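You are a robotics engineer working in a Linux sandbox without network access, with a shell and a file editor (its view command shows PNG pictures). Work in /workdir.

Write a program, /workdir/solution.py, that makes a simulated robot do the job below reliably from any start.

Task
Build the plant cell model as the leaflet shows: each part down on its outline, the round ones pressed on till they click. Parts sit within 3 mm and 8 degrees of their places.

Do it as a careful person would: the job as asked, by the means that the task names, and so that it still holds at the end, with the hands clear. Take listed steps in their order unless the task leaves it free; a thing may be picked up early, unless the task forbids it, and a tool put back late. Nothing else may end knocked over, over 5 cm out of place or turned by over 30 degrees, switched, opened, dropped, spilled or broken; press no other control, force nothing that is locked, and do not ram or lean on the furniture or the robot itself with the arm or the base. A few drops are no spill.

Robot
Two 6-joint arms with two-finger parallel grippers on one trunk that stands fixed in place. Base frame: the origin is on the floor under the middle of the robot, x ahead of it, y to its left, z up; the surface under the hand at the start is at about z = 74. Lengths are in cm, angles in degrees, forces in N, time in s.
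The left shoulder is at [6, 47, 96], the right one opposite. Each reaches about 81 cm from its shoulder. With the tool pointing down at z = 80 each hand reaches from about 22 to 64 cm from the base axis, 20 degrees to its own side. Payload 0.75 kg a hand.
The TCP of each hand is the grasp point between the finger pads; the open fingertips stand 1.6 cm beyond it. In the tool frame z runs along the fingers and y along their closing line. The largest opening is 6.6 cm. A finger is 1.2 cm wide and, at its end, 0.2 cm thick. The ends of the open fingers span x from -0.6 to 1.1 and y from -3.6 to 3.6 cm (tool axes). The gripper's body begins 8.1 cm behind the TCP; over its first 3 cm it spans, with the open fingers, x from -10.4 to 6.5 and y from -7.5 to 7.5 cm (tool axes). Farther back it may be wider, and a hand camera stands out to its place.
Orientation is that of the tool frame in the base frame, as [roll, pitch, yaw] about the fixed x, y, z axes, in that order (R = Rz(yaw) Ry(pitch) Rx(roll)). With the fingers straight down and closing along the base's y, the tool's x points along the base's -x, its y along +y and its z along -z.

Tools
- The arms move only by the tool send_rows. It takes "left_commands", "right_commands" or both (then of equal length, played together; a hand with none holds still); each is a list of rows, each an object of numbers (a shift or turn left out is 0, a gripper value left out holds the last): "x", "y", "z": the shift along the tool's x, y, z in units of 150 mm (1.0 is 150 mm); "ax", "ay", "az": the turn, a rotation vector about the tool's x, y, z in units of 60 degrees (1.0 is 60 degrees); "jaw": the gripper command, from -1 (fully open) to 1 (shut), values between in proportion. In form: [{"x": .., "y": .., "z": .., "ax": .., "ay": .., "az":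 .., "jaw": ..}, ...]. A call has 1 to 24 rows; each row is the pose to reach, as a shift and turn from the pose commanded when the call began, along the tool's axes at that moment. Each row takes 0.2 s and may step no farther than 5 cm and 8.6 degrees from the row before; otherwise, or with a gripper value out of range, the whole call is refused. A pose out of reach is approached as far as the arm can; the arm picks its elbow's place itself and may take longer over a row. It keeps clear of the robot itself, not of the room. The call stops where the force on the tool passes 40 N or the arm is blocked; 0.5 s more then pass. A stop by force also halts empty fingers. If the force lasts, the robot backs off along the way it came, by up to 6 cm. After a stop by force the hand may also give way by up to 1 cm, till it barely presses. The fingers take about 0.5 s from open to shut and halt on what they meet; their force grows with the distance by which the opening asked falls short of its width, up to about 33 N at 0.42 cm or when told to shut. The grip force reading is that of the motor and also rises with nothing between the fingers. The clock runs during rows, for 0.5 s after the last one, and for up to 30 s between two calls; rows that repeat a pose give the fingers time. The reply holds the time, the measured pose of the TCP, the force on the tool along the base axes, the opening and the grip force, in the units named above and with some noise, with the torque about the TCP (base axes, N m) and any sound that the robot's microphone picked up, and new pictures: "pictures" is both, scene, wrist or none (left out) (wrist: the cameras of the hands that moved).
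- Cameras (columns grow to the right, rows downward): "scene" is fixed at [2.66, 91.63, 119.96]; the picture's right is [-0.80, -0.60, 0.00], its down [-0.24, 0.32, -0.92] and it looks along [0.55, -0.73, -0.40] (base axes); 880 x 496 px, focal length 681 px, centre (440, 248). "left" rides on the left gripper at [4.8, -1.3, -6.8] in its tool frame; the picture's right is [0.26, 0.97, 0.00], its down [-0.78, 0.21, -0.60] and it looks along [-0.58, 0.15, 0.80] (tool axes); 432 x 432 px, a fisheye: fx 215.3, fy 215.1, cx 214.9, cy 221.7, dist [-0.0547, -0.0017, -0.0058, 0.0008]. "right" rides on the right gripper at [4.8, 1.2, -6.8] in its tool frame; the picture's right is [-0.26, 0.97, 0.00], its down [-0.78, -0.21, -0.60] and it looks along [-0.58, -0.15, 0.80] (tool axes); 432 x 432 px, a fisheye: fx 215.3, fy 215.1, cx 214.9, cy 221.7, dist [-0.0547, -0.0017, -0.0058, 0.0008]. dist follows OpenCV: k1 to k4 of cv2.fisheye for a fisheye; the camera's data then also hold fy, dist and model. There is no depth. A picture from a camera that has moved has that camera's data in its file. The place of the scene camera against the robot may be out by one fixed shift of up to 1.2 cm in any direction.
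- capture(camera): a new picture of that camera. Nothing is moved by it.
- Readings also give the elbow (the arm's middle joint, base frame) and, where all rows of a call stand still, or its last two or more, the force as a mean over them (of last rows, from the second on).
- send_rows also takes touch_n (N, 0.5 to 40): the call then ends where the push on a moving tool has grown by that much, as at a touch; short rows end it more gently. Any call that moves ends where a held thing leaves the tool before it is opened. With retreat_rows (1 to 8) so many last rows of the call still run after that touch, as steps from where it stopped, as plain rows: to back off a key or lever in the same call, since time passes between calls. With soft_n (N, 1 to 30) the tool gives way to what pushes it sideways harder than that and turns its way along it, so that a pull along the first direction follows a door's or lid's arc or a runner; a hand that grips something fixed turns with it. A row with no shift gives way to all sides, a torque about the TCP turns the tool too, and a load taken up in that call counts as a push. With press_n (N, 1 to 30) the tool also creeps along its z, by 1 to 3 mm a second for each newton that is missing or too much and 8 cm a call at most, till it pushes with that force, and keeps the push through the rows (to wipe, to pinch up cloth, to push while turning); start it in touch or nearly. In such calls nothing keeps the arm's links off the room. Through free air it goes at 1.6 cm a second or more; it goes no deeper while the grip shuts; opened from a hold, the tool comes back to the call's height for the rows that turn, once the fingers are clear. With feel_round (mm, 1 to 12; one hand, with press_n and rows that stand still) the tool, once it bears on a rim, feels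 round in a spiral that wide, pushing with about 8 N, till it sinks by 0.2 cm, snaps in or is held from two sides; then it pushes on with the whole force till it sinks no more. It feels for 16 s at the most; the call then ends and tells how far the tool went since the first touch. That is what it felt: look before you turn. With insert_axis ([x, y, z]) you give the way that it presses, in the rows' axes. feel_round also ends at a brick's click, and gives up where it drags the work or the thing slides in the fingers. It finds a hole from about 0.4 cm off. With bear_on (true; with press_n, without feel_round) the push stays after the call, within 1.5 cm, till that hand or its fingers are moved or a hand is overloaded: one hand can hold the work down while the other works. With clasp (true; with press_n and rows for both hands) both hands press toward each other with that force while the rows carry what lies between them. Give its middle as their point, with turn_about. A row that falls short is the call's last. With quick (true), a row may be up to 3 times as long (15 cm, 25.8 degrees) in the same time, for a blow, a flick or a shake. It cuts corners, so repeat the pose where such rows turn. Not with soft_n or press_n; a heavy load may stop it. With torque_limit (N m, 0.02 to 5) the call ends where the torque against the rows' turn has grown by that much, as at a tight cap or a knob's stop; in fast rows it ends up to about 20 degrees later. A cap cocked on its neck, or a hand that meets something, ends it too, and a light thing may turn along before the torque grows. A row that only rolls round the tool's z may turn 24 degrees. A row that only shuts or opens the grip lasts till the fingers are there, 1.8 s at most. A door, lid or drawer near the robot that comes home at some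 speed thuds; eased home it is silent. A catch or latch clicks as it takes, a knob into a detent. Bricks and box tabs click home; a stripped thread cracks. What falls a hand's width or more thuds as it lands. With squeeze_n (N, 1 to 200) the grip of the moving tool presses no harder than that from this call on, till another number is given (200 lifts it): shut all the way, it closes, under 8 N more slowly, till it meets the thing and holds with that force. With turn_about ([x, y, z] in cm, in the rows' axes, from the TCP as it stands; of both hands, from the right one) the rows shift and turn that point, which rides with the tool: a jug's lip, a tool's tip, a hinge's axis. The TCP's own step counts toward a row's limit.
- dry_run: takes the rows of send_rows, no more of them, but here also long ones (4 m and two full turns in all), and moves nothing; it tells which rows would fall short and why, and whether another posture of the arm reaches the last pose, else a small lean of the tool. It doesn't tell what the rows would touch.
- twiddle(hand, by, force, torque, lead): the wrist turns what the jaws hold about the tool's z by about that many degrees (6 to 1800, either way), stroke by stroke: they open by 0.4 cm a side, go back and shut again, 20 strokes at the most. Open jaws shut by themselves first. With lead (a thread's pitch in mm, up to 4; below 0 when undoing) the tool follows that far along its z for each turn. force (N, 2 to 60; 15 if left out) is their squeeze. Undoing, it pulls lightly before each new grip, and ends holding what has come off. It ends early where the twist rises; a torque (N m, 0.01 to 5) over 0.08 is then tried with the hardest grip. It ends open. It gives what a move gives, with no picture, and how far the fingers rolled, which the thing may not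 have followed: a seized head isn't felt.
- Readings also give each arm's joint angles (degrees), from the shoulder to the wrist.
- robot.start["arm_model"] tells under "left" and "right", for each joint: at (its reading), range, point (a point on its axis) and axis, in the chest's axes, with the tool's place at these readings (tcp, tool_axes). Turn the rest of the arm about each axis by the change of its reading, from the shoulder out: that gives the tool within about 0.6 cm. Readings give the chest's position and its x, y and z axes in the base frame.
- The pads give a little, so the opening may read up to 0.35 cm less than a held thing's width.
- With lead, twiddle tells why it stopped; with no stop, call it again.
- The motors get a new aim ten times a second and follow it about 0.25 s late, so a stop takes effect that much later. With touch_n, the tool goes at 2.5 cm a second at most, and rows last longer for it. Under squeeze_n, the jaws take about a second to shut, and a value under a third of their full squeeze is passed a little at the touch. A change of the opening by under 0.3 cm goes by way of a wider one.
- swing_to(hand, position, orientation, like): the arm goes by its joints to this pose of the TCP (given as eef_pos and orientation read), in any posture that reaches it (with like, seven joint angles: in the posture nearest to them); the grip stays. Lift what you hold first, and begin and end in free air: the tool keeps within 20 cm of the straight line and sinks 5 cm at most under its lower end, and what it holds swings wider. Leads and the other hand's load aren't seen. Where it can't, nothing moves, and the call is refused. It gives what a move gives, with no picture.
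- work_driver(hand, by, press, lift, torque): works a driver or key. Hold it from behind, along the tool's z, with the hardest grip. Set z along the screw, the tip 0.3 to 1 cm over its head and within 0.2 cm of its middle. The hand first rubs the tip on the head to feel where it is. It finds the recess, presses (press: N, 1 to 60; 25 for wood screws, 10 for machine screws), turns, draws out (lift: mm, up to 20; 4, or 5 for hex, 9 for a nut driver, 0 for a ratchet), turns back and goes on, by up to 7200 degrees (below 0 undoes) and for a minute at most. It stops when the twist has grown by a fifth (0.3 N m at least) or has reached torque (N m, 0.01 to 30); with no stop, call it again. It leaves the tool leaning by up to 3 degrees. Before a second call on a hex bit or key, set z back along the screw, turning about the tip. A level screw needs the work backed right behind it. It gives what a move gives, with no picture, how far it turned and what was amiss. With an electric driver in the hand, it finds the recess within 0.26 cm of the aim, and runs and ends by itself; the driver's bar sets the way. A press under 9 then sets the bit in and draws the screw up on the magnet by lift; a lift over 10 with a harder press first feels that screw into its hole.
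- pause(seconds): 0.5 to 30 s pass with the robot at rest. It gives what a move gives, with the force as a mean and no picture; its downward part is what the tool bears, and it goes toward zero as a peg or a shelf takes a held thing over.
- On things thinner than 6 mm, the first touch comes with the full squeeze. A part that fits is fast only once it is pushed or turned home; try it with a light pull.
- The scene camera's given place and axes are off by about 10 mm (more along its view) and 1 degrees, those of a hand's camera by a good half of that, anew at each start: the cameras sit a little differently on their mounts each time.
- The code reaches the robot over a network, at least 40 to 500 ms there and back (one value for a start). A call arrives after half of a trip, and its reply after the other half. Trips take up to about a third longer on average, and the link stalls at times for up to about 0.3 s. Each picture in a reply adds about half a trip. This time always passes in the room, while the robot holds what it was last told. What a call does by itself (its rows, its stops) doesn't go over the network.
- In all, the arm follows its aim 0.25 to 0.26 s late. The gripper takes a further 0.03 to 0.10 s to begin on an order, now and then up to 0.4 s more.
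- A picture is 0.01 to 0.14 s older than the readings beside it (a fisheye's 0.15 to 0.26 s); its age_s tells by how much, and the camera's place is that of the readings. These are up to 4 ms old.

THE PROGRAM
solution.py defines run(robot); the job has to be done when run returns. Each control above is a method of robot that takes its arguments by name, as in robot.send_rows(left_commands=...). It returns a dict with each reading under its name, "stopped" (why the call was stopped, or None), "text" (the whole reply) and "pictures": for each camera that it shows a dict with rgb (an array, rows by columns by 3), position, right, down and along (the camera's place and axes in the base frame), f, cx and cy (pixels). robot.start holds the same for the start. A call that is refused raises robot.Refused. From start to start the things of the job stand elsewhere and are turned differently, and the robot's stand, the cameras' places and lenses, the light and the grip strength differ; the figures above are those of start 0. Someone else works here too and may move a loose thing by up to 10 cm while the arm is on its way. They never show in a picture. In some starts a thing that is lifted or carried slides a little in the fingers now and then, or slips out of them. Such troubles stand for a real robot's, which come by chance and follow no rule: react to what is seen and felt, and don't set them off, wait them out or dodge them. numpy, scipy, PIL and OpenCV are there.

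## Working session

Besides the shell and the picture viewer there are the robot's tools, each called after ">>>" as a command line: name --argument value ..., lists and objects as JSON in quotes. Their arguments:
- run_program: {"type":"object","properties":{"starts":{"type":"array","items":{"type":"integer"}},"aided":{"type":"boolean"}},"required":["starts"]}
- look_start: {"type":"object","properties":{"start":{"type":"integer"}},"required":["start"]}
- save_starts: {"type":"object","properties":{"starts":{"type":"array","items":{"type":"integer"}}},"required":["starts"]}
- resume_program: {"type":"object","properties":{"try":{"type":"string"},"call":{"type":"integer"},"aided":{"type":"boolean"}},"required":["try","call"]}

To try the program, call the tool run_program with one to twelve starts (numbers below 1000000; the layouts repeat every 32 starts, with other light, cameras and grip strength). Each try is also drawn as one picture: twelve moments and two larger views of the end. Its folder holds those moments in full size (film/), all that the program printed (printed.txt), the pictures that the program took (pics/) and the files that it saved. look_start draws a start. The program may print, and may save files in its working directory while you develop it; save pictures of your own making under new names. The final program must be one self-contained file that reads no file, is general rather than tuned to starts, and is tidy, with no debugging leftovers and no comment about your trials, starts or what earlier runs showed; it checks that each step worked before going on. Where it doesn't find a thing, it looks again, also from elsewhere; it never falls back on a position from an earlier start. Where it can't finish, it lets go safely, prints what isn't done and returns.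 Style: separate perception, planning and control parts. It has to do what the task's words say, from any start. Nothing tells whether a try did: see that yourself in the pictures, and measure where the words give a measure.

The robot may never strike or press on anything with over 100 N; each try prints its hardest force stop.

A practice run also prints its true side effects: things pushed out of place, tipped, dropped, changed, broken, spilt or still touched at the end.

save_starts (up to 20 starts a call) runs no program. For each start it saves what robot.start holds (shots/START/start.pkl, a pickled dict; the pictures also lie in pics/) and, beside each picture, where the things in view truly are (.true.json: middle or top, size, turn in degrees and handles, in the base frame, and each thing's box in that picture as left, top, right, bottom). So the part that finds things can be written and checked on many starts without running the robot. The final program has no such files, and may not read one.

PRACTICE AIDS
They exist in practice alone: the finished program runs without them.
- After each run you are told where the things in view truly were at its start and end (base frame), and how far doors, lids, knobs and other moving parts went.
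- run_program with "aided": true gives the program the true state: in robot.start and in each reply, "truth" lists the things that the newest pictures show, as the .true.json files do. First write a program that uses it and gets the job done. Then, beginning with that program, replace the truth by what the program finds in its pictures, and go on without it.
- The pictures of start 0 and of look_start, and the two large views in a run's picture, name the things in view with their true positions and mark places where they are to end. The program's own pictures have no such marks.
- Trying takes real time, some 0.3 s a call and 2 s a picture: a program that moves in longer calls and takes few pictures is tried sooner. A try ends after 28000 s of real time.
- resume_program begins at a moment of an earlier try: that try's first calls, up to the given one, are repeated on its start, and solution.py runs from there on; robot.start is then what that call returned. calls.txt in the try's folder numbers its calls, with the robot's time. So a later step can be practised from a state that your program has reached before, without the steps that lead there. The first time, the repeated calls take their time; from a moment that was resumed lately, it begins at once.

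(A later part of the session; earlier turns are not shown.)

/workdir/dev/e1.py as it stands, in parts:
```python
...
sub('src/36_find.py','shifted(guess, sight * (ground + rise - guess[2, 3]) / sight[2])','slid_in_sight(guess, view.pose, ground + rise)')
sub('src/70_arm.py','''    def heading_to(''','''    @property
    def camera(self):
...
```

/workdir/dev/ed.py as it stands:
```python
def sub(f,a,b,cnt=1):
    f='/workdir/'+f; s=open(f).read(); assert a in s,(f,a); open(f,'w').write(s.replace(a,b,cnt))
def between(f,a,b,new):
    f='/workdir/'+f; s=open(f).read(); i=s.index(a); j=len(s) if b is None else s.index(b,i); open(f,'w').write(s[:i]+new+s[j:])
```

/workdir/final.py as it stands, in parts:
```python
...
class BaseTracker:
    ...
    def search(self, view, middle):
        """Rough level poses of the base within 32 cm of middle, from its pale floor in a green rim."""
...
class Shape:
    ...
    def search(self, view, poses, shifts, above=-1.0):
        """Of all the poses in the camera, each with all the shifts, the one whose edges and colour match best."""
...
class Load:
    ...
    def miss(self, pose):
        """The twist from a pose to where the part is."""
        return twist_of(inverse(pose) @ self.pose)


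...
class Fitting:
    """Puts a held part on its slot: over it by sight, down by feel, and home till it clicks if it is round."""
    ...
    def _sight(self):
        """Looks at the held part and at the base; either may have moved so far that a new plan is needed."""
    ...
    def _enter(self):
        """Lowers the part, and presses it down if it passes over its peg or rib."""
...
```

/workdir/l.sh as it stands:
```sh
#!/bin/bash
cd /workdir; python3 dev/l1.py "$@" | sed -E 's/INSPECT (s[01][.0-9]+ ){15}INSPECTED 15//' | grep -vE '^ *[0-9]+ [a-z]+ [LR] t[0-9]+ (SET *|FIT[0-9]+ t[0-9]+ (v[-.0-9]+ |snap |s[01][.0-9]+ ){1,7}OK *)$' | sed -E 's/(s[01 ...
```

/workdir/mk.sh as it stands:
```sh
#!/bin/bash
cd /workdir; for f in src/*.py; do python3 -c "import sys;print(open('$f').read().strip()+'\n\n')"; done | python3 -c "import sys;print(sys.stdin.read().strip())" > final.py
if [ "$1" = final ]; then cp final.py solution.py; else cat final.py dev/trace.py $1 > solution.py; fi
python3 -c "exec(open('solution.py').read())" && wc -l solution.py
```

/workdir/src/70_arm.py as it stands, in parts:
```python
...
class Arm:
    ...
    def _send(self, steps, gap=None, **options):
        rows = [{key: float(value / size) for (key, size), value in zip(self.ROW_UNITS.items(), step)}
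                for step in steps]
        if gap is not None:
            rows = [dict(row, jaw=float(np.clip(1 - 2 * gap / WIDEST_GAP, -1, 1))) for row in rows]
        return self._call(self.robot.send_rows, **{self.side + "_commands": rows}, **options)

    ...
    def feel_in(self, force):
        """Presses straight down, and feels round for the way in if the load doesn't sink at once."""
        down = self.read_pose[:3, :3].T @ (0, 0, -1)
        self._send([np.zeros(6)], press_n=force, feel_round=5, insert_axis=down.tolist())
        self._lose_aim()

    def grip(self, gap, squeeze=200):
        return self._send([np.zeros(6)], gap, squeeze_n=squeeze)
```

```bash
cd /workdir && cat src/20_geom.py src/30_view.py; cat dev/stress.py
```

```text
# ======================================================================
# Geometry
# ======================================================================

def turn(vector):
    """Rotation matrix of a rotation vector in degrees."""
    return cv2.Rodrigues(np.radians(np.asarray(vector, float)))[0]


def turn_of(matrix):
    """Rotation vector, in degrees, of a rotation matrix."""
    return Rotation.from_matrix(matrix[:3, :3]).as_rotvec(degrees=True)


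def frame(place=(0, 0, 0), axes=np.eye(3)):
    """A pose as a 4 x 4 matrix, or a stack of them."""
    pose = np.zeros(np.broadcast_shapes(np.shape(place)[:-1], np.shape(axes)[:-2]) + (4, 4))
    pose[..., :3, :3], pose[..., :3, 3], pose[..., 3, 3] = axes, place, 1
    return pose


def level_axes(yaw):
    c, s = np.cos(np.radians(yaw)), np.sin(np.radians(yaw))
    return np.stack([c, -s, 0 * c, s, c, 0 * c, 0 * c, 0 * c, 1 + 0 * c], -1).reshape(np.shape(yaw) + (3, 3))


def level_frame(x, y, z, yaw):
    return frame((x, y, z), level_axes(yaw))


def levelled(pose, z):
    return level_frame(*pose[:2, 3], z, yaw_of(pose))


def twist(step):
    """Pose of six numbers: a shift and a rotation vector."""
    return frame(step[:3], turn(step[3:]))


def twist_of(pose):
    return np.r_[pose[:3, 3], turn_of(pose)]


def inverse(pose):
    axes = np.swapaxes(pose[..., :3, :3], -1, -2)
    return frame(-(axes @ pose[..., :3, 3:])[..., 0], axes)


def carry(pose, points):
    return np.asarray(points, float) @ pose[:3, :3].T + pose[:3, 3]


def shifted(pose, shift):
    return frame(pose[..., :3, 3] + shift, pose[..., :3, :3])


def raised(pose, height):
    return shifted(pose, (0, 0, height))


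def apart(first, second):
    """The distance between two poses, seen from above."""
    return np.linalg.norm(first[..., :2, 3] - second[..., :2, 3], axis=-1)


def unit(vectors):
    return vectors / (np.linalg.norm(vectors, axis=-1, keepdims=True) + 1e-12)


def wrap(angle, period=360.0):
    return (angle + period / 2) % period - period / 2


def bearing(vector):
    return np.degrees(np.arctan2(vector[1], vector[0]))


def yaw_of(pose):
    return bearing(pose[:2, 0])


def lean_of(pose):
    return np.degrees(np.arccos(np.clip(pose[..., 2, 2], -1, 1)))


def heading_vector(heading):
    return level_axes(heading)[..., 0]


def tool_axes(heading, tilt=0.0):
    """Fingers down, camera looking toward heading; a tilt points the fingers that way too."""
    c, s = np.cos(np.radians(tilt)), np.sin(np.radians(tilt))
    tilted = np.stack([-c, 0 * c, s, 0 * c, 1 + 0 * c, 0 * c, -s, 0 * c, -c], -1)
    return level_axes(heading) @ tilted.reshape(np.shape(tilt) + (3, 3))


def heading_of(tool):
    return np.degrees(np.arctan2(-tool[..., 0, 1], tool[..., 1, 1]))


def tilt_of(tool):
    return 180 - lean_of(tool)


def oval(half_length, half_width, power, count):
    """Evenly spaced points and unit tangents of a superellipse, counter-clockwise."""
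    angle = np.linspace(0, 2 * np.pi, 720, endpoint=False)
    c, s = np.cos(angle), np.sin(angle)
    radius = (abs(c) ** power + abs(s) ** power) ** (-1 / power)
    points = np.c_[half_length * radius * c, half_width * radius * s, 0 * c]
    along = np.r_[0, np.cumsum(np.linalg.norm(np.diff(points, axis=0), axis=1))]
    index = np.searchsorted(along, np.linspace(0, along[-1], count, endpoint=False))
    return points[index], unit(points[(index + 1) % 720] - points[index - 1])


def octagon(half_length, half_width, corner):
    a, b, c = half_length, half_width, corner
    return np.array([[a, b - c], [a - c, b], [c - a, b], [-a, b - c],
                     [-a, c - b], [c - a, -b], [a - c, -b], [a, c - b]])


def lattice(reach, step, axes):
    """Shifts on a grid spanned by the given axes."""
    steps = np.arange(-round(reach / step), round(reach / step) + 1) * step
    return np.stack(np.meshgrid(*[steps] * len(axes)), -1).reshape(-1, len(axes)) @ np.asarray(axes, float)


def base_corners(base):
    return carry(base, np.c_[octagon(*BASE_HALF, BASE_CORNER), np.zeros(8)])


def off_base(base, points):
    """How far outside the cell base's edge each point is, seen from above; below 0 within it."""
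    x, y = np.moveaxis(abs(carry(inverse(base), points)[..., :2]) - BASE_HALF, -1, 0)
    return np.maximum(np.maximum(x, y), (x + y + BASE_CORNER) / np.sqrt(2))


# ======================================================================
# Perception: pictures
# ======================================================================

class Lens:
    """A hand camera's fisheye, between camera axes and pixels."""

    def __init__(self, picture):
        self.focal = np.array([picture["f"], picture.get("fy", picture["f"])])
        self.centre = np.array([picture["cx"], picture["cy"]])
        self.dist = np.asarray(picture["dist"], float)
        self.height, self.width = picture["rgb"].shape[:2]
        columns, rows = np.meshgrid(np.arange(self.width), np.arange(self.height))
        self.all_rays = self.rays(np.stack([columns, rows], -1)).astype(np.float32)
        self.field = self.in_field(np.stack([columns, rows], -1))

    def in_field(self, pixels):
        return np.hypot(pixels[..., 0] - self.width / 2, pixels[..., 1] - self.height / 2) < self.width / 2 - 7

    def _stretch(self, angle):
        square, k = angle * angle, self.dist
        return 1 + square * (k[0] + square * (k[1] + square * (k[2] + square * k[3])))

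    def pixels(self, points):
        across = np.hypot(points[..., 0], points[..., 1]) + 1e-12
        angle = np.minimum(np.arctan2(across, points[..., 2]), 1.7)
        return points[..., :2] * (angle * self._stretch(angle) / across)[..., None] * self.focal + self.centre

    def rays(self, pixels):
        flat = (np.asarray(pixels, float) - self.centre) / self.focal
        radius = np.linalg.norm(flat, axis=-1) + 1e-12
        angle = radius
        for _ in range(8):
            angle = np.minimum(radius / self._stretch(angle), 1.7)
        return np.concatenate([flat * (np.sin(angle) / radius)[..., None], np.cos(angle)[..., None]], -1)


class Fingers:
    """The two wedge-shaped fingers as a hand's camera sees them."""

    TIP = 1.6

    def __init__(self, mount, gap):
        self.mount, self.gap = mount, gap

    def hide(self, points, margin=0.08):
        """Whether a finger is in front of each point given in the camera's axes."""
        normals = np.array([[0, 0, 1], [-1, 0, 0.36], [1, 0, 0.2], [0, -1, -0.1], [0, 1, 0.44]], np.float32)
        bounds = self.TIP * normals[:, 2] + (0, 0.17, 0.82, -self.gap / 2, self.gap / 2 + 0.18) + margin
        hidden = False
        for side in (1, -1):
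            faces = normals * (1, side, 1)
            room = (bounds - faces @ self.mount[:3, 3]).astype(np.float32)
            rate = points @ (faces @ self.mount[:3, :3]).T.astype(np.float32) + 1e-9
            enter = np.where(rate < 0, room / rate, 0).max(-1)
            leave = np.where(rate > 0, room / rate, 1).min(-1)
            hidden = hidden | (np.maximum(enter, 0) < np.minimum(leave, 1))
        return hidden


class View:
    """One picture of a hand's camera, with the best known poses of that camera and of the cell base."""

    WOOD = np.array([0.23, -0.42, 4.75], np.float32)
    FLOOR_TINT = np.array([-0.2, 0.07, 0.3], np.float32)

    def __init__(self, rgb, lens, pose, fingers, base):
        self.rgb = rgb.astype(np.float32)
        self.log = np.log(self.rgb + 8)
        self.lens, self.pose, self.fingers, self.base = lens, pose, fingers, base
        self.finger_mask = fingers.hide(30 * lens.all_rays)
        self.clear = lens.field & ~self.finger_mask

    @cached_property
    def tint(self):
        """Each pixel's redness, blueness and brightness against the wood, whatever the camera's white balance."""
        red, green, blue = np.moveaxis(self.log, -1, 0)
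        tint = np.stack([red - green, blue - green, self.log.mean(-1)], -1) - self.WOOD
        on_floor = self._off_base(FLOOR_Z) < 0
        misses = (tint - on_floor[..., None] * self.FLOOR_TINT)[::4, ::4][self.clear[::4, ::4]]
        cast = np.zeros(3, np.float32)
        for spread in (0.15, 0.1, 0.07, 0.05, 0.05):
            weights = np.exp(-0.5 * np.square((misses - cast) / (spread, 1.5 * spread, 0.5)).sum(1)) + 1e-9
            cast = (weights @ misses / weights.sum()).astype(np.float32)
        return tint - cast

    @cached_property
    def grain(self):
        """The edges' directions as vectors at twice their angle, about 1 long on any clear edge."""
        smooth = cv2.GaussianBlur(self.log, (0, 0), 0.9)
        right, down = (cv2.Sobel(smooth, cv2.CV_32F, *order, scale=0.125) for order in ((1, 0), (0, 1)))
        right, down = (slope - 0.55 * slope.mean(-1, keepdims=True) for slope in (right, down))
        xx, xy, yy = (right * right).sum(-1), (right * down).sum(-1), (down * down).sum(-1)
        return np.stack([xx - yy, 2 * xy], -1) / (xx + yy + 0.022 ** 2)[..., None]

    def colouring(self, kind):
        """From 0 to 1: how far each pixel's tint has gone from the wood's toward that of a kind of part."""
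        wanted = kind.tint.astype(np.float32)
        return np.clip(self.tint @ wanted / (wanted @ wanted), 0, 1) * self.clear

    def edginess(self, pixels, normals):
        """From -1 to 1: how plainly an edge with that normal runs through each pixel."""
        grain = sample(self.grain, pixels.reshape(-1, pixels.shape[-2], 2)).reshape(pixels.shape)
        return grain[..., 0] * (normals[:, 0] ** 2 - normals[:, 1] ** 2) + grain[..., 1] * 2 * normals.prod(1)

    def pixels(self, points):
        return self.lens.pixels(carry(inverse(self.pose), points))

    def _off_base(self, height):
        """How far outside the cell base each pixel's ray comes down to a height."""
        rays = self.lens.all_rays @ self.pose[:3, :3].T
        lengths = (height - self.pose[2, 3]) / np.minimum(rays[..., 2:], -1e-3)
        return off_base(self.base, self.pose[:3, 3] + lengths * rays)

    @cached_property
    def _beside_base(self):
        view = copy(self)
        view.tint, view.grain = self.tint, self.grain
        view.clear = self.clear & (self._off_base(FLOOR_Z + RIM_HEIGHT) > 0.3)
        return view

    def toward(self, point):
        """The view of a part at a point: beside the cell base, what that hides is left out."""
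        return self if off_base(self.base, point) < 0 else self._beside_base

    def _look_up(self, mask, pixels):
        index = np.round(pixels).astype(int)
        return mask[np.clip(index[..., 1], 0, self.lens.height - 1), np.clip(index[..., 0], 0, self.lens.width - 1)]

    def is_clear(self, pixels):
        return self._look_up(self.clear, pixels)

    def before_fingers(self, pixels, points):
        """Whether points in the camera's axes, at those pixels, stand out against a finger behind them."""
        return self._look_up(self.finger_mask, pixels) & ~self.fingers.hide(points)

    def cover(self, points):
        """Marks as hidden all that lies behind a convex body, given by points in the room."""
        mask = np.zeros(self.clear.shape, np.uint8)
        cv2.fillConvexPoly(mask, cv2.convexHull(np.round(self.pixels(points)).astype(np.int32)), 1)
        self.clear &= cv2.dilate(mask, np.ones((7, 7))) == 0

    def from_above(self, image, points):
        """One of the view's images at a grid of points in the room, and where they are seen."""
        pixels = self.pixels(points)
        return sample(image, pixels), self.is_clear(pixels)


def level_grid(middle, half, height, scale):
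    """Points of a level square, scale to the cm: columns run along x, rows along y."""
    steps = np.arange(-round(half * scale), round(half * scale) + 1) / scale
    x, y = np.meshgrid(middle[0] + steps, middle[1] + steps)
    return np.stack([x, y, np.full_like(x, height)], -1)


def sample(image, pixels):
    pixels = pixels.astype(np.float32)
    return cv2.remap(image, pixels[..., 0], pixels[..., 1], cv2.INTER_LINEAR, borderMode=cv2.BORDER_REPLICATE)


def profiles(image, pixels, normals, offsets):
    """Picture values along each normal, averaged over three parallel lines."""
    lines = pixels[:, None] + offsets[None, :, None] * normals[:, None]
    sideways = np.c_[-normals[:, 1], normals[:, 0]][:, None]
    return sum(sample(image, lines + k * sideways) for k in (-1, 0, 1)) / 3


def peak_near(response, index):
    """Sub-sample place of the maximum of each row next to index."""
    rows = np.arange(len(index))
    index = np.clip(index, 3, response.shape[1] - 4)
    index = index - 2 + np.argmax(np.stack([response[rows, index + k] for k in range(-2, 3)], 1), 1)
    before, here, after = (response[rows, index + k] for k in (-1, 0, 1))
    return index + np.clip(0.5 * (before - after) / np.minimum(before - 2 * here + after, -1e-9), -1, 1)


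def edge_normals(lens, pose, points, tangents):
    """Pixels of a model's edge points and the edges' normals in the picture."""
    pixels = lens.pixels(carry(pose, points))
    along = unit(lens.pixels(carry(pose, points + 0.01 * tangents)) - pixels)
    return pixels, np.c_[-along[:, 1], along[:, 0]]


def edge_gradients(lens, pose, points, normals):
    """Pixels of model points, and how they move along their normals with a twist of the model."""
    seen = carry(pose, points)
    pixels = lens.pixels(seen)
    slope = np.stack([((lens.pixels(seen + 1e-3 * axis) - pixels) * normals).sum(1) * 1e3
                      for axis in pose[:3, :3].T], 1)
    return pixels, np.c_[slope, np.radians(np.cross(points, slope))]


@dataclass
class Edges:
    """Points on a model's edges, their normals in a picture, where it shows them, and with what weight."""
    points: np.ndarray
    normals: np.ndarray
    found: np.ndarray
    weights: np.ndarray

    @staticmethod
    def join(groups):
        return Edges(*map(np.concatenate, zip(*((one.points, one.normals, one.found, one.weights) for one in groups))))


@dataclass
class Fit:
    """A model's pose in the camera, and how many of its visible edge points lie on edges."""
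    pose: np.ndarray
    hits: int
    visible: int

    @property
    def support(self):
        return self.hits / max(self.visible, 1)


def fit_edges(lens, pose, edges, scale, guess, spread):
    """Robustly fits a pose in the camera to edges, and tells which of them it meets.

    The pose is held to a guess within a spread: six twists of the model, or their sizes along its own axes.
    """
    spread = np.diag(spread) if np.ndim(spread) == 1 else spread
    prior, misses = np.linalg.inv(spread.T @ spread), np.full(len(edges.points), np.inf)
    for _ in range(4 if len(edges.points) >= 8 else 0):
        pixels, jacobian = edge_gradients(lens, pose, edges.points, edges.normals)
        misses = ((edges.found - pixels) * edges.normals).sum(1)
        trust = edges.weights / (1 + np.square(misses / scale)) ** 2 / scale ** 2
        pull = jacobian.T @ (trust * misses) + prior @ twist_of(inverse(pose) @ guess)
        pose = pose @ twist(np.linalg.solve(jacobian.T @ (jacobian * trust[:, None]) + prior, pull))
    return pose, (abs(misses) < 1.0) & (edges.weights > 0.09)
# ---- development only: ploughed parts and my own low drops ----
LIMIT=1000; RNG=None; DROPS=0
_best=PullPlanner.best
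PullPlanner.best=lambda s: replace(_best(s),blockers=())
def _rng(arm):
    global RNG
    if RNG is None: RNG=np.random.default_rng(int(abs(arm.joints).sum()*1000)%9999)
    return RNG
def _drop(load):
    arm=load.arm; R.p('DROPPED',load.kind.name); arm.grip(min(load.width+1,6.6)); arm.move(raised(arm.tool,4)); arm.grip(0); arm.stopped='the held thing left the tool'
_carry=Handling.carry
def _c(s,load,pose):
    if not hasattr(load,'tried'):
        load.tried=1
        if _rng(load.arm).random()<.08:
            load.arm.move(shifted(load.arm.tool,(.5,.5,1.3))); _drop(load); s.check(load)
    return _carry(s,load,pose)
Handling.carry=_c
_enter=Fitting._enter
def _e(s):
    global DROPS
    if DROPS<2 and not hasattr(s,'tried') and _rng(s.arm).random()<.12:
        DROPS+=1; s.arm.move(shifted(s.arm.tool,(*RNG.normal(0,.5,2),-.2))); _drop(s.load); s.handling.check(s.load)
    s.tried=1
    return _enter(s)
Fitting._enter=_e
```

```bash
cd /workdir && grep -H "TAKE" runs/01[2-8]*/log.txt runs/02[0-4]*/log.txt | grep -E "/1\.2 |/0\.58|/1\.35" | sed -E 's/runs.//; s/.log.txt://' | awk '{print}' | cut -c1-130 | grep -v -E "024_start13[04].* ([3-6][0-9][0-9]|29[0-9]) +[0-9]+ TAKE" | head -60; echo; grep -h TAKE runs/02[0-4]*/log.txt | wc -l;  grep -h TAKE runs/02[0-4]*/log.txt | grep -E "skew -?(75|90|105)" | wc -l; echo slides; grep -H "inhand" runs/02[0-4]*/log.txt | sed -E 's/runs.//; s/.log.txt://' | python3 -c "
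import sys,re
for l in sys.stdin:
    v=[float(x) for x in re.search(r'\[(.*)\]',l)[1].split()]; s=float(l.split()[-1])
    if abs(v[2])>.2 or abs(v[0])>.3 or s<.62: print(l.rstrip()[:110])" | head -70
```

```text
015_start34 303  543 TAKE mitochondrion left (56.4,44.1,74.18 y17 l0) h17 t10 skew 0 gap 3.7/1.2 cost 5.6
015_start35  76  198 TAKE vesicle left (52.8,30.3,74.33 y-0 l0) h-30 t10 skew -0 gap 3.6/0.58 cost 1.3
015_start35 193  411 TAKE teal reticulum left (45.3,26.2,73.70 y155 l0) h-25 t0 skew 0 gap 4.2/1.2 cost 2.6
015_start35 391  759 TAKE chloroplast left (41.5,37.7,74.23 y93 l0) h93 t0 skew 0 gap 4.1/1.2 cost 2.5
015_start35 540 1035 TAKE nucleolus left (56.2,25.0,74.20 y-8 l0) h82 t0 skew -0 gap 3.8/0.58 cost 1.4
015_start38  96  257 TAKE starch grain right (44.6,-47.9,74.08 y-0 l0) h-0 t0 skew 0 gap 4.2/0.58 cost 2.7
015_start38 404  849 TAKE nucleus left (68.8,10.7,74.00 y-5 l0) h-35 t50 skew -0 gap 6.6/1.35 cost 9.8
015_start38 438  926 TAKE nucleolus left (56.7,8.3,74.13 y0 l0) h-45 t20 skew -0 gap 3.8/0.58 cost 6.0
015_start40  54  149 TAKE starch grain right (50.5,-25.1,74.11 y0 l0) h30 t10 skew 0 gap 4.2/0.58 cost 2.6
015_start40 512  890 TAKE nucleolus left (61.4,24.0,74.20 y1 l0) h-89 t25 skew 0 gap 3.8/0.58 cost 4.4
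015_start42  95  229 TAKE vesicle left (55.3,23.5,74.22 y-0 l0) h-45 t10 skew -0 gap 3.6/0.58 cost 1.5
015_start43 163  334 TAKE vesicle right (49.9,-27.2,74.17 y0 l0) h0 t0 skew 0 gap 3.6/0.58 cost 1.4
015_start43 389  702 TAKE chloroplast right (49.7,-19.7,73.90 y170 l0) h-10 t0 skew 0 gap 4.1/1.2 cost 3.6
015_start43 416  742 TAKE nucleus left (61.5,34.5,74.20 y-1 l0) h-16 t10 skew -0 gap 6.6/1.35 cost 0.9
015_start43 436  777 TAKE nucleolus left (47.7,19.7,74.21 y0 l0) h75 t0 skew 0 gap 3.8/0.58 cost 1.3
015_start44  54  146 TAKE starch grain left (31.2,5.0,74.17 y0 l0) h-45 t15 skew -0 gap 4.2/0.58 cost 1.9
015_start44 120  244 TAKE vesicle right (60.2,-17.0,74.19 y-7 l0) h-97 t20 skew 0 gap 3.6/0.58 cost 6.2
015_start44 478  850 TAKE vacuole right (56.1,-40.6,73.89 y-3 l0) h-3 t20 skew 0 gap 6.3/1.35 cost 3.7
015_start47 154  327 TAKE vesicle left (52.7,37.5,74.27 y0 l0) h0 t0 skew 0 gap 3.6/0.58 cost 1.2
015_start47 437  888 TAKE mitochondrion left (79.5,30.3,74.36 y142 l0) h-8 t55 skew 30 gap 4.4/1.2 cost 24.6
015_start47 444  910 TAKE mitochondrion left (79.5,30.3,74.36 y142 l0) h-8 t55 skew 30 gap 4.4/1.2 cost 26.6
015_start47 450  922 TAKE mitochondrion left (79.5,30.3,74.36 y142 l0) h-8 t55 skew 30 gap 4.4/1.2 cost 28.6
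015_start47 456  933 TAKE mitochondrion left (79.5,30.3,74.36 y142 l0) h-8 t55 skew 30 gap 4.4/1.2 cost 30.6
015_start47 462  944 TAKE mitochondrion left (79.5,30.3,74.36 y142 l0) h-8 t55 skew 30 gap 4.4/1.2 cost 32.6
015_start47 468  955 TAKE mitochondrion left (79.5,30.3,74.36 y142 l0) h-8 t55 skew 30 gap 3.5/1.2 cost 35.3
016_start64  71  176 TAKE vesicle right (63.9,-9.3,74.22 y0 l0) h30 t35 skew 0 gap 3.6/0.58 cost 6.9
016_start64  93  217 TAKE vesicle left (58.1,45.1,74.18 y-0 l0) h15 t20 skew 0 gap 3.6/0.58 cost 2.5
016_start64 198  433 TAKE nucleus left (66.3,35.8,74.26 y0 l0) h-15 t15 skew -0 gap 6.6/1.35 cost 1.3
016_start65 232  604 TAKE nucleolus left (57.0,34.7,74.21 y0 l0) h-15 t10 skew -0 gap 3.8/0.58 cost 1.7
016_start67  83  219 TAKE vesicle left (52.8,30.4,74.31 y-0 l0) h-30 t15 skew -0 gap 3.6/0.58 cost 1.5
016_start67 263  600 TAKE nucleolus left (56.0,24.6,74.23 y0 l0) h90 t0 skew -0 gap 3.8/0.58 cost 1.3
016_start68  43   95 TAKE starch grain right (52.0,-27.9,74.12 y0 l0) h-90 t25 skew 0 gap 4.2/0.58 cost 5.1
016_start69 113  270 TAKE yellow reticulum left (46.6,26.5,73.93 y75 l0) h75 t0 skew 0 gap 3.9/1.2 cost 2.5
016_start69 250  553 TAKE chloroplast left (42.2,25.6,73.88 y97 l0) h-83 t10 skew 0 gap 4.1/1.2 cost 4.1
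016_start69 290  636 TAKE nucleolus left (47.2,34.1,74.23 y-0 l0) h-120 t20 skew 0 gap 3.8/0.58 cost 2.3
016_start71  71  177 TAKE vesicle right (55.0,-16.4,74.21 y7 l0) h82 t10 skew 0 gap 2.7/0.58 cost 5.1
016_start71  91  213 TAKE vesicle left (36.6,10.1,74.09 y-0 l0) h-45 t10 skew -0 gap 3.6/0.58 cost 2.8
016_start71 113  253 TAKE yellow reticulum left (37.8,43.6,73.81 y85 l0) h-95 t15 skew 0 gap 3.9/1.2 cost 4.0
016_start71 232  491 TAKE chloroplast left (58.8,34.4,73.94 y156 l0) h-24 t0 skew 0 gap 4.1/1.2 cost 5.9
016_start71 272  564 TAKE nucleolus left (44.7,26.5,74.28 y0 l0) h-30 t10 skew -0 gap 3.8/0.58 cost 1.5
017_start32 112  289 TAKE vesicle right (63.9,-9.3,74.28 y-0 l0) h30 t35 skew 0 gap 3.6/0.58 cost 6.8
017_start32 147  355 TAKE vesicle left (58.1,45.0,74.17 y-0 l0) h-0 t0 skew 0 gap 3.6/0.58 cost 1.5
017_start32 408  851 TAKE nucleus left (66.3,35.7,74.24 y0 l0) h-15 t15 skew -0 gap 6.6/1.35 cost 1.3
017_start33 241  506 TAKE mitochondrion left (50.0,44.8,74.06 y155 l0) h155 t0 skew 0 gap 2.8/1.2 cost 5.8
017_start33 330  664 TAKE chloroplast left (56.9,24.0,74.29 y8 l0) h8 t0 skew 0 gap 4.1/1.2 cost 2.7
017_start33 419  823 TAKE nucleolus left (57.2,34.5,74.28 y-0 l0) h-0 t0 skew 0 gap 3.8/0.58 cost 1.1
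017_start36  81  216 TAKE starch grain right (52.1,-27.8,74.12 y-0 l0) h-0 t0 skew 0 gap 4.2/0.58 cost 3.4
017_start36 111  265 TAKE vesicle left (48.5,31.3,74.30 y0 l0) h-90 t0 skew 0 gap 3.6/0.58 cost 1.9
017_start36 191  410 TAKE teal reticulum left (43.2,27.1,73.80 y88 l0) h-92 t0 skew 0 gap 3.3/1.2 cost 4.1
017_start36 231  476 TAKE mitochondrion left (45.0,13.3,74.33 y133 l0) h-47 t10 skew 0 gap 3.7/1.2 cost 2.9
017_start36 395  751 TAKE nucleolus left (47.3,23.8,74.29 y-0 l0) h-30 t10 skew -0 gap 3.8/0.58 cost 1.3
017_start37 110  297 TAKE yellow reticulum left (46.7,26.5,73.90 y76 l0) h76 t0 skew 0 gap 3.9/1.2 cost 2.5
017_start37 363  856 TAKE nucleolus left (47.3,34.0,74.31 y-0 l0) h-15 t10 skew -0 gap 3.8/0.58 cost 1.5
017_start39 132  315 TAKE vesicle right (55.0,-16.5,74.25 y5 l0) h95 t20 skew -0 gap 3.6/0.58 cost 2.8
017_start39 152  355 TAKE yellow reticulum left (37.9,43.6,73.91 y85 l0) h85 t10 skew 0 gap 3.9/1.2 cost 3.3
017_start39 288  603 TAKE chloroplast left (59.2,34.3,73.81 y156 l0) h-24 t10 skew 0 gap 4.1/1.2 cost 2.7
017_start39 372  752 TAKE nucleolus left (44.7,26.5,74.09 y-0 l0) h-75 t0 skew -0 gap 3.8/0.58 cost 2.5
017_start41 336  633 TAKE chloroplast right (42.3,-18.6,74.04 y171 l0) h-9 t20 skew 0 gap 4.1/1.2 cost 3.6
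017_start41 390  717 TAKE chloroplast left (49.0,23.6,73.82 y166 l0) h-14 t0 skew 0 gap 4.1/1.2 cost 4.7
017_start41 427  780 TAKE nucleolus left (54.6,39.2,74.29 y0 l0) h0 t15 skew 0 gap 3.8/0.58 cost 1.6

741
32
slides
020_start16  66  160     inhand [-0.03 -0.02 -0.03  0.   -0.03 -0.  ] 0.39
020_start16  86  190     inhand [-0.13  0.07 -0.22  0.6   6.    0.17] 0.90
020_start18 109  273     inhand [ 0.01  0.01  0.01  0.01 -0.    0.  ] 0.14
020_start18 114  281     inhand [-0.02 -0.01 -0.   -0.    0.01  0.  ] 0.28
020_start18 119  289     inhand [-0.01 -0.   -0.01  0.02 -0.    0.01] 0.23
020_start18 217  492     inhand [ 0.05  0.01 -0.21  0.02 -0.28  0.28] 0.97
020_start21 314  656     inhand [ -0.39   0.01  -0.68   0.29 -10.84  -0.71] 0.85
021_start48  68  147     inhand [ 0.04 -0.01 -0.3  -0.27 -4.62 -0.  ] 0.79
021_start51 220  404     inhand [ 0.12 -0.01 -0.5  -0.11 -9.23  1.49] 0.81
021_start51 418  717     inhand [ 0.04 -0.   -0.85  0.59  0.66  0.11] 0.87
021_start52 456  763     inhand [ 0.07 -0.01 -0.53 -0.04 -1.05 -0.05] 0.89
021_start52 495  827     inhand [-0.   -0.   -0.35 -0.06 -0.13 -0.29] 0.89
021_start53 343  578     inhand [ 0.03 -0.01 -0.    0.03 -0.13  0.42] 0.58
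022_start114 419  719     inhand [-0.02 -0.    0.    0.01  0.08 -0.03] 0.59
022_start114 435  740     inhand [-0.01 -0.01  0.   -0.    0.08 -0.07] 0.59
024_start129 268  478     inhand [ 0.21  0.03 -0.47 -0.26 -2.67  0.75] 0.97
024_start129 306  538     inhand [ 0.26  0.04 -0.61  0.53  7.66  7.88] 0.80
024_start130 260  470     inhand [0.03 0.03 0.03 0.04 0.01 0.28] 0.52
024_start130 262  472     inhand [-0.    0.01 -0.01  0.01  0.14  0.05] 0.50
024_start130 266  478     inhand [-0.26 -0.   -0.67 -0.05  6.24  0.26] 0.81
024_start131 353  735     inhand [-0.01 -0.    0.02  0.02 -0.12  0.07] 0.59
024_start132 310  559     inhand [-0.88 -0.02 -0.52 -0.28  8.6   0.23] 0.79
024_start132 312  562     inhand [ 0.01  0.   -0.01  0.01 -0.17 -0.05] 0.55
024_start132 315  566     inhand [ 0.64  0.02  0.41  0.43 -3.73  0.21] 0.91
024_start134 307  567     inhand [ 0.25 -0.01 -0.45 -0.2  -9.29  0.21] 0.85
024_start137 168  360     inhand [ 0.01  0.   -0.   -0.01  0.09  0.59] 0.57
024_start139  62  144     inhand [-0.02  0.    0.    0.01  0.02  0.  ] 0.58
024_start139  67  152     inhand [-0.    0.   -0.01  0.01  0.04 -0.  ] 0.56
024_start139  72  159     inhand [ 0.    0.   -0.    0.01  0.04  0.  ] 0.60
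024_start139 125  261     inhand [ 0.    0.   -0.06 -0.03 -0.17  0.  ] 0.58
```

```bash
cd /workdir && python3 - <<'EOF'
import pickle
r=pickle.load(open('runs/022_start113/rec.pkl','rb'))
for t in r['views'][60]['truth'][:3]: print(t)
EOF
cd dev; python3 - <<'EOF'
from ed import *
sub('src/70_arm.py','''        """Presses straight down, and feels round for the way in if the load doesn't sink at once."""
        down = self.read_pose[:3, :3].T @ (0, 0, -1)
        self._send([np.zeros(6)], press_n=force, feel_round=5, insert_axis=down.tolist())
''','''        """Presses straight down, and feels round for the way in if the load doesn't sink at once.

        If that doesn't end in a stop, the arm is left sprung against the work; the stop at a light touch eases it.
        """
        down = self.read_pose[:3, :3].T @ (0, 0, -1)
        if self._send([np.zeros(6)], press_n=force, feel_round=5, insert_axis=down.tolist()):
            self._send([np.r_[depth * down, 0, 0, 0] for depth in (0.2, 0.4, 0.6, 0.8)], touch_n=1)
''')
EOF
cat > inj_feel.py <<'EOF'
# development only: every flat part is also felt in after it is seated
def _lay(s,attempt):
    ok=s._enter()
    if ok:
        s.arm.feel_in(5)
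    elif attempt<1: return False
    else: s.arm.feel_in(5)
    s._sight(); miss=s.load.miss(s.goal)
    return np.linalg.norm(miss[:2]) < 0.25 and miss[2] < 0.35 and np.linalg.norm(miss[3:5]) < 7
Fitting._lay_on=_lay
EOF
cat > feel.py <<'EOF'
import pickle,glob,sys,numpy as np
np.set_printoptions(precision=1,suppress=True,linewidth=200)
for f in sorted(glob.glob(f'/workdir/runs/{sys.argv[1]}_*/rec.pkl')):
    r=pickle.load(open(f,'rb')); C=r['calls']
    for i,(n,k,o) in enumerate(C):
        if 'press_n' in k:
            h=[x for x in k if 'commands' in x][0].split('_')[0]
            p0=np.array(o[h+'_eef_pos']); s=f"{f[18:26]} {i+1} {'stop' if o.get('stopped') else 'OPEN'}"
            for n2,k2,o2 in [c for c in C[i+1:i+8] if c[0]!='capture'][:3+(not o.get('stopped'))]:
                s+=f" {'T'*('touch_n' in k2)}{'!'*bool(o2.get('stopped'))}{np.array(o2[h+'_eef_pos'])-p0}"+(f"F{np.array(o2[h+'_wrist_force'])}" if 'touch_n' in k2 else '')
            print(s)
EOF
cd ..; ./mk.sh dev/inj_feel.py
```

```text
{'name': 'cell base', 'centre': [37.5, -15.5, 75.3], 'size': [30.0, 22.0, 2.7], 'yaw': -88.0, 'tilt': 0, 'foot_top_z': [74.0, 76.7]}
{'name': 'blue vacuole', 'centre': [36.3, -51.7, 75.3], 'size': [9.6, 5.2, 2.6], 'yaw': -94.0, 'tilt': 0, 'foot_top_z': [74.0, 76.6]}
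{'name': 'green chloroplast', 'centre': [53.7, -61.9, 74.9], 'size': [4.0, 2.1, 1.8], 'yaw': 177.0, 'tilt': 0, 'foot_top_z': [74.0, 75.8]}
2542 solution.py
```

>>> run_program --starts '[134,114,116]' --aided true

```text
start 134: the program ran to its end; ended at 1156 s after 580 calls; force stops 0; side effects: none; picture: runs/025_start134/film.png
truly, at the start (base frame, cm): cell base middle [51.8, -18.3, 75.3], turned 87.0 degrees; blue vacuole middle [57.0, -51.5, 75.9], turned -5.0 degrees; green chloroplast middle [35.6, -33.4, 74.9], turned -153.0 degrees; green chloroplast middle [28.1, 12.3, 74.9], turned 47.0 degrees; green chloroplast middle [59.5, -42.0, 75.5], turned 5.0 degrees; orange mitochondrion middle [37.4, 26.7, 74.9], turned 57.0 degrees; orange mitochondrion middle [36.6, -23.4, 74.9], turned -77.0 degrees; orange mitochondrion middle [32.6, -8.2, 74.9], turned -56.0 degrees; pink golgi body middle [24.6, -37.4, 74.9], turned 88.0 degrees; teal reticulum middle [62.1, 15.2, 75.5], turned -80.0 degrees; yellow reticulum middle [34.7, 4.7, 74.9], turned -160.0 degrees; purple nucleus middle [68.7, 10.6, 75.4], turned -161.0 degrees; red vesicle middle [46.1, 31.4, 74.9], turned -112.0 degrees; white starch grain middle [44.3, -47.8, 75.6], turned 106.0 degrees; black nucleolus middle [56.4, 8.4, 75.4], turned -30.0 degrees; parts board middle [52.0, 12.5, 74.5], turned -90.0 degrees
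truly, at the end (base frame, cm): cell base middle [37.2, -18.3, 75.3], turned 87.0 degrees; blue vacuole middle [37.2, -15.1, 77.3], turned 87.0 degrees; green chloroplast middle [37.9, -7.0, 76.9], turned 177.0 degrees; green chloroplast middle [31.1, -10.2, 76.9], turned 70.0 degrees; green chloroplast middle [29.6, -22.1, 76.9], turned 95.0 degrees; orange mitochondrion middle [29.5, -27.9, 76.9], turned -63.0 degrees; orange mitochondrion middle [31.0, -16.2, 76.9], turned -73.0 degrees; pink golgi body middle [43.8, -17.9, 76.9], turned 98.0 degrees; teal reticulum middle [40.3, -27.3, 76.9], turned -102.0 degrees; yellow reticulum middle [44.6, -25.4, 76.9], turned -94.0 degrees; purple nucleus middle [35.0, -26.8, 77.5], turned 83.0 degrees; red vesicle middle [43.4, -7.7, 76.9], turned 173.0 degrees; white starch grain middle [33.4, -21.7, 77.0], turned -106.0 degrees; black nucleolus middle [35.0, -26.8, 79.1], turned -76.0 degrees; parts board middle [52.0, -46.5, 74.5], turned -90.0 degrees; orange t-shirt middle [57.7, 36.5, 77.7]

start 114: the program ran to its end; ended at 975 s after 463 calls; force stops 1, the hardest at 40 N; side effects: none; picture: runs/025_start114/film.png
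truly, at the start (base frame, cm): cell base middle [51.0, -2.0, 75.3], turned -90.0 degrees; blue vacuole middle [57.0, -36.5, 75.9], turned -5.0 degrees; green chloroplast middle [60.7, -19.6, 74.9], turned 179.0 degrees; green chloroplast middle [70.0, 28.6, 74.9], turned 27.0 degrees; green chloroplast middle [30.5, -21.5, 74.9], turned 60.0 degrees; orange mitochondrion middle [46.9, 34.0, 75.5], turned -134.0 degrees; orange mitochondrion middle [48.8, -31.3, 75.5], turned 57.0 degrees; orange mitochondrion middle [64.8, 15.1, 74.9], turned 0.0 degrees; pink golgi body middle [34.0, -2.3, 74.9], turned -86.0 degrees; teal reticulum middle [32.6, 28.3, 74.9], turned 92.0 degrees; yellow reticulum middle [45.9, 28.3, 75.5], turned 39.0 degrees; purple nucleus middle [43.8, 45.2, 75.4], turned 156.0 degrees; red vesicle middle [58.2, 28.4, 75.5], turned 98.0 degrees; red vesicle middle [34.6, -45.2, 74.9], turned -35.0 degrees; white starch grain middle [58.6, -26.9, 75.6], turned -68.0 degrees; black nucleolus middle [48.6, 20.2, 75.4], turned 69.0 degrees
truly, at the end (base frame, cm): cell base middle [38.8, -2.5, 75.3], turned -91.0 degrees; blue vacuole middle [38.8, -5.8, 77.3], turned 89.0 degrees; green chloroplast middle [38.7, -13.8, 76.9], turned 180.0 degrees; green chloroplast middle [46.3, 1.6, 76.9], turned -83.0 degrees; green chloroplast middle [45.3, -10.4, 76.9], turned 74.0 degrees; orange mitochondrion middle [46.1, 7.4, 76.9], turned 119.0 degrees; orange mitochondrion middle [31.9, -9.6, 76.9], turned 77.0 degrees; orange mitochondrion middle [45.2, -4.4, 76.9], turned -71.0 degrees; pink golgi body middle [32.1, -3.3, 76.9], turned -81.0 degrees; teal reticulum middle [35.3, 6.3, 76.9], turned 81.0 degrees; yellow reticulum middle [31.1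, 4.1, 76.9], turned -91.0 degrees; purple nucleus middle [40.7, 6.0, 77.5], turned 162.0 degrees; red vesicle middle [34.6, 0.9, 76.9], turned -111.0 degrees; red vesicle middle [33.2, -13.5, 76.9], turned 55.0 degrees; white starch grain middle [42.4, 1.0, 77.0], turned -39.0 degrees; black nucleolus middle [40.7, 6.0, 79.1], turned 130.0 degrees

start 116: the program ran to its end; ended at 1156 s after 512 calls; force stops 0; side effects: none; picture: runs/025_start116/film.png
truly, at the start (base frame, cm): cell base middle [52.7, 4.1, 75.3], turned -96.0 degrees; blue vacuole middle [56.1, -27.9, 75.9], turned 158.0 degrees; green chloroplast middle [34.6, -27.3, 74.9], turned 178.0 degrees; green chloroplast middle [32.1, -3.5, 74.9], turned 136.0 degrees; green chloroplast middle [55.2, -18.4, 75.5], turned -124.0 degrees; orange mitochondrion middle [33.5, 18.0, 74.9], turned -31.0 degrees; orange mitochondrion middle [42.9, -26.3, 75.5], turned -80.0 degrees; orange mitochondrion middle [61.5, 34.8, 75.5], turned -91.0 degrees; pink golgi body middle [48.7, -18.0, 75.5], turned 13.0 degrees; teal reticulum middle [23.0, 28.8, 74.9], turned -160.0 degrees; yellow reticulum middle [75.2, 31.0, 74.9], turned -30.0 degrees; purple nucleus middle [59.6, 26.5, 76.0], turned -45.0 degrees; red vesicle middle [28.8, 37.5, 74.9], turned 31.0 degrees; red vesicle middle [63.3, -39.9, 74.9], turned 63.0 degrees; white starch grain middle [31.1, -18.1, 75.0], turned 38.0 degrees; black nucleolus middle [54.3, 33.5, 75.4], turned 58.0 degrees
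truly, at the end (base frame, cm): cell base middle [37.1, 4.1, 75.3], turned -95.0 degrees; blue vacuole middle [36.6, 0.9, 77.3], turned -95.0 degrees; green chloroplast middle [36.1, -7.2, 76.9], turned 175.0 degrees; green chloroplast middle [44.9, 7.6, 76.9], turned 91.0 degrees; green chloroplast middle [42.9, -4.3, 76.9], turned -110.0 degrees; orange mitochondrion middle [45.2, 13.4, 76.9], turned -65.0 degrees; orange mitochondrion middle [29.7, -2.5, 76.9], turned -107.0 degrees; orange mitochondrion middle [43.3, 1.7, 76.9], turned -75.0 degrees; pink golgi body middle [30.4, 3.9, 76.9], turned 95.0 degrees; teal reticulum middle [34.3, 13.2, 76.9], turned 77.0 degrees; yellow reticulum middle [30.0, 11.4, 76.9], turned 85.0 degrees; purple nucleus middle [39.7, 12.5, 77.5], turned -36.0 degrees; red vesicle middle [33.2, 7.8, 76.9], turned -15.0 degrees; red vesicle middle [30.6, -6.4, 76.9], turned 104.0 degrees; white starch grain middle [41.0, 7.3, 77.0], turned -42.0 degrees; black nucleolus middle [39.7, 12.5, 79.1], turned -79.0 degrees
```

```bash
cd /workdir; python3 dev/feel.py 025; ./l.sh $(ls runs | grep ^025) | grep -E "SB|NOTOK|!|END|==" | cut -c1-220; grep -n "def feel_in" -A10 src/70_arm.py
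```

```text
start114 157 OPEN T![-0.  0.  0.]F[-3.9  5.2  0.4] [-0. -0.  0.] [-0.1  0.   3.7] [-0.2  0.2  4.4]
start114 181 OPEN T![ 0. -0.  0.]F[-0.8  1.9  2.6] [-0. -0.  0.] [-0.   0.1  3.6] [-0.1  0.1  4.3]
start114 210 OPEN T![0. 0. 0.]F[0.9 0.3 1.3] [0. 0. 0.] [-0.  -0.1  3.7] [-0.1 -0.2  4.3]
start114 239 OPEN T![ 0. -0.  0.]F[-1.3  1.9  1.8] [ 0. -0.  0.] [-0.1  0.   3.6] [-0.2  0.2  4.1]
start114 266 stop [-0.   0.2 -0.3] [-0.1  0.3  3.4] [-0.2  0.4  4.6]
start114 291 OPEN T![-0. -0. -0.]F[-1.2 -3.   1.3] [-0.1 -0.1  0.1] [-0.3 -0.1  3.9] [-0.4 -0.   4.6]
start114 322 OPEN T![-0. -0.  0.]F[-4.6  4.1  2.7] [-0.  0.  0.] [-0.2  0.1  3.8] [-0.2  0.2  4.5]
start114 352 OPEN T![0. 0. 0.]F[-3.4 -2.4  1.9] [0. 0. 0.] [-0.  -0.   3.7] [-0.1 -0.1  4.3]
start114 377 OPEN T![-0. -0. -0.]F[3.5 5.2 4.6] [ 0.  -0.1 -0. ] [ 0.  -0.1  3.7] [-0.  -0.2  4.5]
start114 446 stop [-0.1 -0.1  0. ] [-0.1 -0.2  3.6] [-0.2 -0.4  4.2]
start116 179 stop [-0. -0.  0.] [-0.1  0.   3.8] [-0.2  0.1  4.5]
start116 205 OPEN T![-0.  0.  0.]F[-2.6  4.1 -1.1] [-0. -0.  0.] [-0.2  0.1  3.7] [-0.3  0.2  4.4]
start116 234 OPEN T![0. 0. 0.]F[-3.4 -7.5 -1.1] [ 0.1 -0.   0. ] [ 0.  -0.2  3.8] [-0.  -0.3  4.6]
start116 263 OPEN T![-0.  0.  0.]F[ 1.7 -1.5  3.6] [0. 0. 0.] [-0.   0.   3.7] [-0.1  0.   4.5]
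start116 307 OPEN T![ 0. -0.  0.]F[ 6.1 -6.2  3.8] [ 0. -0.  0.] [-0.   0.   3.6] [-0.   0.   4.1]
start116 333 OPEN T![-0.  0.  0.]F[3.  5.1 2.4] [0. 0. 0.] [0.  0.  3.8] [0.1 0.1 4.6]
start116 377 OPEN T![ 0. -0.  0.]F[2.1 0.2 3.8] [-0. -0.  0.] [-0.2 -0.1  4. ] [-0.3  0.   4.7]
start116 403 OPEN T![ 0. -0. -0.]F[3.3 3.3 2.6] [-0.  0.  0.] [-0.  -0.   3.8] [-0.1 -0.1  4.6]
start116 428 OPEN T![ 0. -0.  0.]F[3.  3.6 3.6] [0. 0. 0.] [0.2 0.  3.7] [0.1 0.1 4.4]
start116 495 OPEN T![-0. -0.  0.]F[-5.1 -8.5  0.5] [-0.  -0.1  0. ] [-0.2 -0.2  3.6] [-0.3 -0.4  4.5]
start134 192 OPEN T![-0.  0.  0.]F[-4.3 -0.6  0.5] [-0.  0.  0.] [-0.1 -0.   3.7] [-0.1 -0.1  4.4]
start134 237 OPEN T![-0.  0.  0.]F[0.5 0.4 2.2] [-0.  0.  0.] [-0.2 -0.   3.8] [-0.3 -0.1  4.7]
start134 267 OPEN T![-0.  0.  0.]F[-3.6 -4.  -0.4] [-0.1  0.1  0. ] [-0.1  0.   3.5] [-0.3 -0.1  4. ]
start134 297 OPEN T![-0.  0.  0.]F[-2.4 -1.1  2.4] [0.  0.1 0. ] [0.1 0.  3.9] [-0.  -0.1  4.7]
start134 335 OPEN T![-0.  0.  0.]F[ 0.5 -0.3  2.8] [0. 0. 0.] [-0.1 -0.1  3.7] [-0.1 -0.1  4.4]
start134 363 OPEN T![ 0.  0. -0.]F[7.8 7.  3.9] [-0. -0.  0.] [-0.1 -0.1  3.9] [-0.2 -0.3  4.5]
start134 391 OPEN T![-0.  0.  0.]F[2.2 1.4 4.4] [-0.  0.  0.] [-0.1 -0.1  3.8] [-0.2 -0.2  4.7]
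start134 421 OPEN T![-0.  0.  0.]F[-3.7  6.1  0.8] [ 0.   0.  -0.1] [0.2 0.1 3.4] [0.2 0.2 4.2]
start134 445 OPEN T![0. 0. 0.]F[-1.9 -2.5  0.6] [0. 0. 0.] [-0.1 -0.1  3.7] [-0.2 -0.2  4.3]
start134 562 OPEN T![0. 0. 0.]F[-1.6 -3.7  0.5] [-0.  0.  0.] [-0.1 -0.1  3.8] [-0.2 -0.2  5.2]
== 025_start114 NB NB NB NB pull 13.2 right 
 119 vesicl R t0 SB(122):the vesicle wasn't seen where it was 
 139 yellow L t0 FIT3 t0 v.40 v.33 v-.03 !158 the force on the tool changed by F s0.95 OK 
 162 teal L t0 FIT4 t0 v.33 v.11 !182 the force on the tool changed by F s0.9 OK 
 186 golgi R t0 FIT5 t0 v.10 v.01 !211 the force on the tool changed by F s0.94 OK 
 215 mitoch L t10 FIT6 t10 v.47 v.14 v-.05 !240 the force on the tool changed by F s0.94 OK 
 244 mitoch L t30 FIT7 t30 v.46 v.32 v-.06 !266 the force on the tool passed its F s0.98 OK 
 270 mitoch R t0 FIT8 t0 v.35 v.31 v-.03 !292 the force on the tool changed by F s0.91 OK 
 296 chloro L t30 FIT9 t30 v.44 v.31 v-.11 !323 the force on the tool changed by F s0.94 OK 
 327 chloro R t0 FIT10 t0 v.25 v.06 !353 the force on the tool changed by F s0.87 OK 
 357 chloro R t0 FIT11 t0 v.37 v.19 v-.03 !378 the force on the tool changed by F s0.87 OK 
 463  975 END placed 15 real 1620 cpu 42 pics 136
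== 025_start116 NB NB NB NB pull 16.1 left 
 183 teal L t10 FIT4 t10 v.32 v-.02 !206 the force on the tool changed by F s0.95 OK 
 210 golgi R t10 FIT5 t10 v.28 v.04 !235 the force on the tool changed by F s0.96 OK 
 239 mitoch L t0 FIT6 t0 v.21 v-.10 !264 the force on the tool changed by F s0.91 OK 
 268 mitoch L t10 FIT7 t10 v.45 v.43 v.37 v.12 v-.15 !308 the force on the tool changed by F s0.93 OK 
 312 mitoch R t10 FIT8 t10 v.36 v.11 v-.03 !334 the force on the tool changed by F s0.94 OK 
 351 chloro L t30 FIT9 t30 v.55 v.55 v.55 v.50 !378 the force on the tool changed by F s0.94 OK 
 382 chloro R t15 FIT10 t15 v.36 v.20 v-.07 !404 the force on the tool changed by F s0.88 OK 
 408 chloro R t0 FIT11 t0 v.38 v.22 v.01 !429 the force on the tool changed by F s0.91 OK 
 476 vacuol R t10 FIT14 t10 v.18 v.04 !496 the force on the tool changed by F s0.97 OK  
 512 1156 END placed 15 real 1859 cpu 45 pics 145
== 025_start134 NB NB NB NB NB pull 15.4 right 
 167 yellow R t10 FIT3 t10 v.36 v.24 v-.03 !193 the force on the tool changed by F s0.91 OK 
 216 teal R t0 FIT4 t0 v.29 v.04 !238 the force on the tool changed by F s0.93 OK 
 242 golgi R t20 FIT5 t20 [inhand 253 .06,-.00,.01,.02,-.06,-3.17] v.38 v.31 v.02 !268 the force on the tool changed by F s0.96 OK 
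 272 mitoch R t0 FIT6 t0 v.25 v-.12 !298 the force on the tool changed by F s0.93 OK 
 318 mitoch R t0 FIT7 t0 v.41 v.32 v-.03 !336 the force on the tool changed by F s0.96 OK 
 340 mitoch R t0 FIT8 t0 v.28 v-.00 !364 the force on the tool changed by F s0.96 OK 
 368 chloro R t10 FIT9 t10 v.28 v-.02 !392 the force on the tool changed by F s0.92 OK 
 396 chloro L t20 FIT10 t20 v.37 v.20 v.05 !422 the force on the tool changed by F s0.85 OK 
 426 chloro R t0 FIT11 t0 v.26 v.06 !446 the force on the tool changed by F s0.83 OK 
 450 nucleu L t50 SB(463):the grip on the nucleus didn't hold 
 463 nucleu L t50 SB(471):the grip on the nucleus didn't hold 
 544 vacuol R t0 FIT14 t0 v.41 v.29 v.03 !563 the force on the tool changed by F s0.95 OK INSPECT .. INSPECTED 15 
 580 1156 END placed 15 real 1901 cpu 49 pics 167
206:    def feel_in(self, force):
207-        """Presses straight down, and feels round for the way in if the load doesn't sink at once.
208-
209-        If that doesn't end in a stop, the arm is left sprung against the work; the stop at a light touch eases it.
210-        """
211-        down = self.read_pose[:3, :3].T @ (0, 0, -1)
212-        if self._send([np.zeros(6)], press_n=force, feel_round=5, insert_axis=down.tolist()):
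213-            self._send([np.r_[depth * down, 0, 0, 0] for depth in (0.2, 0.4, 0.6, 0.8)], touch_n=1)
214-        self._lose_aim()
215-
216-    def grip(self, gap, squeeze=200):
```

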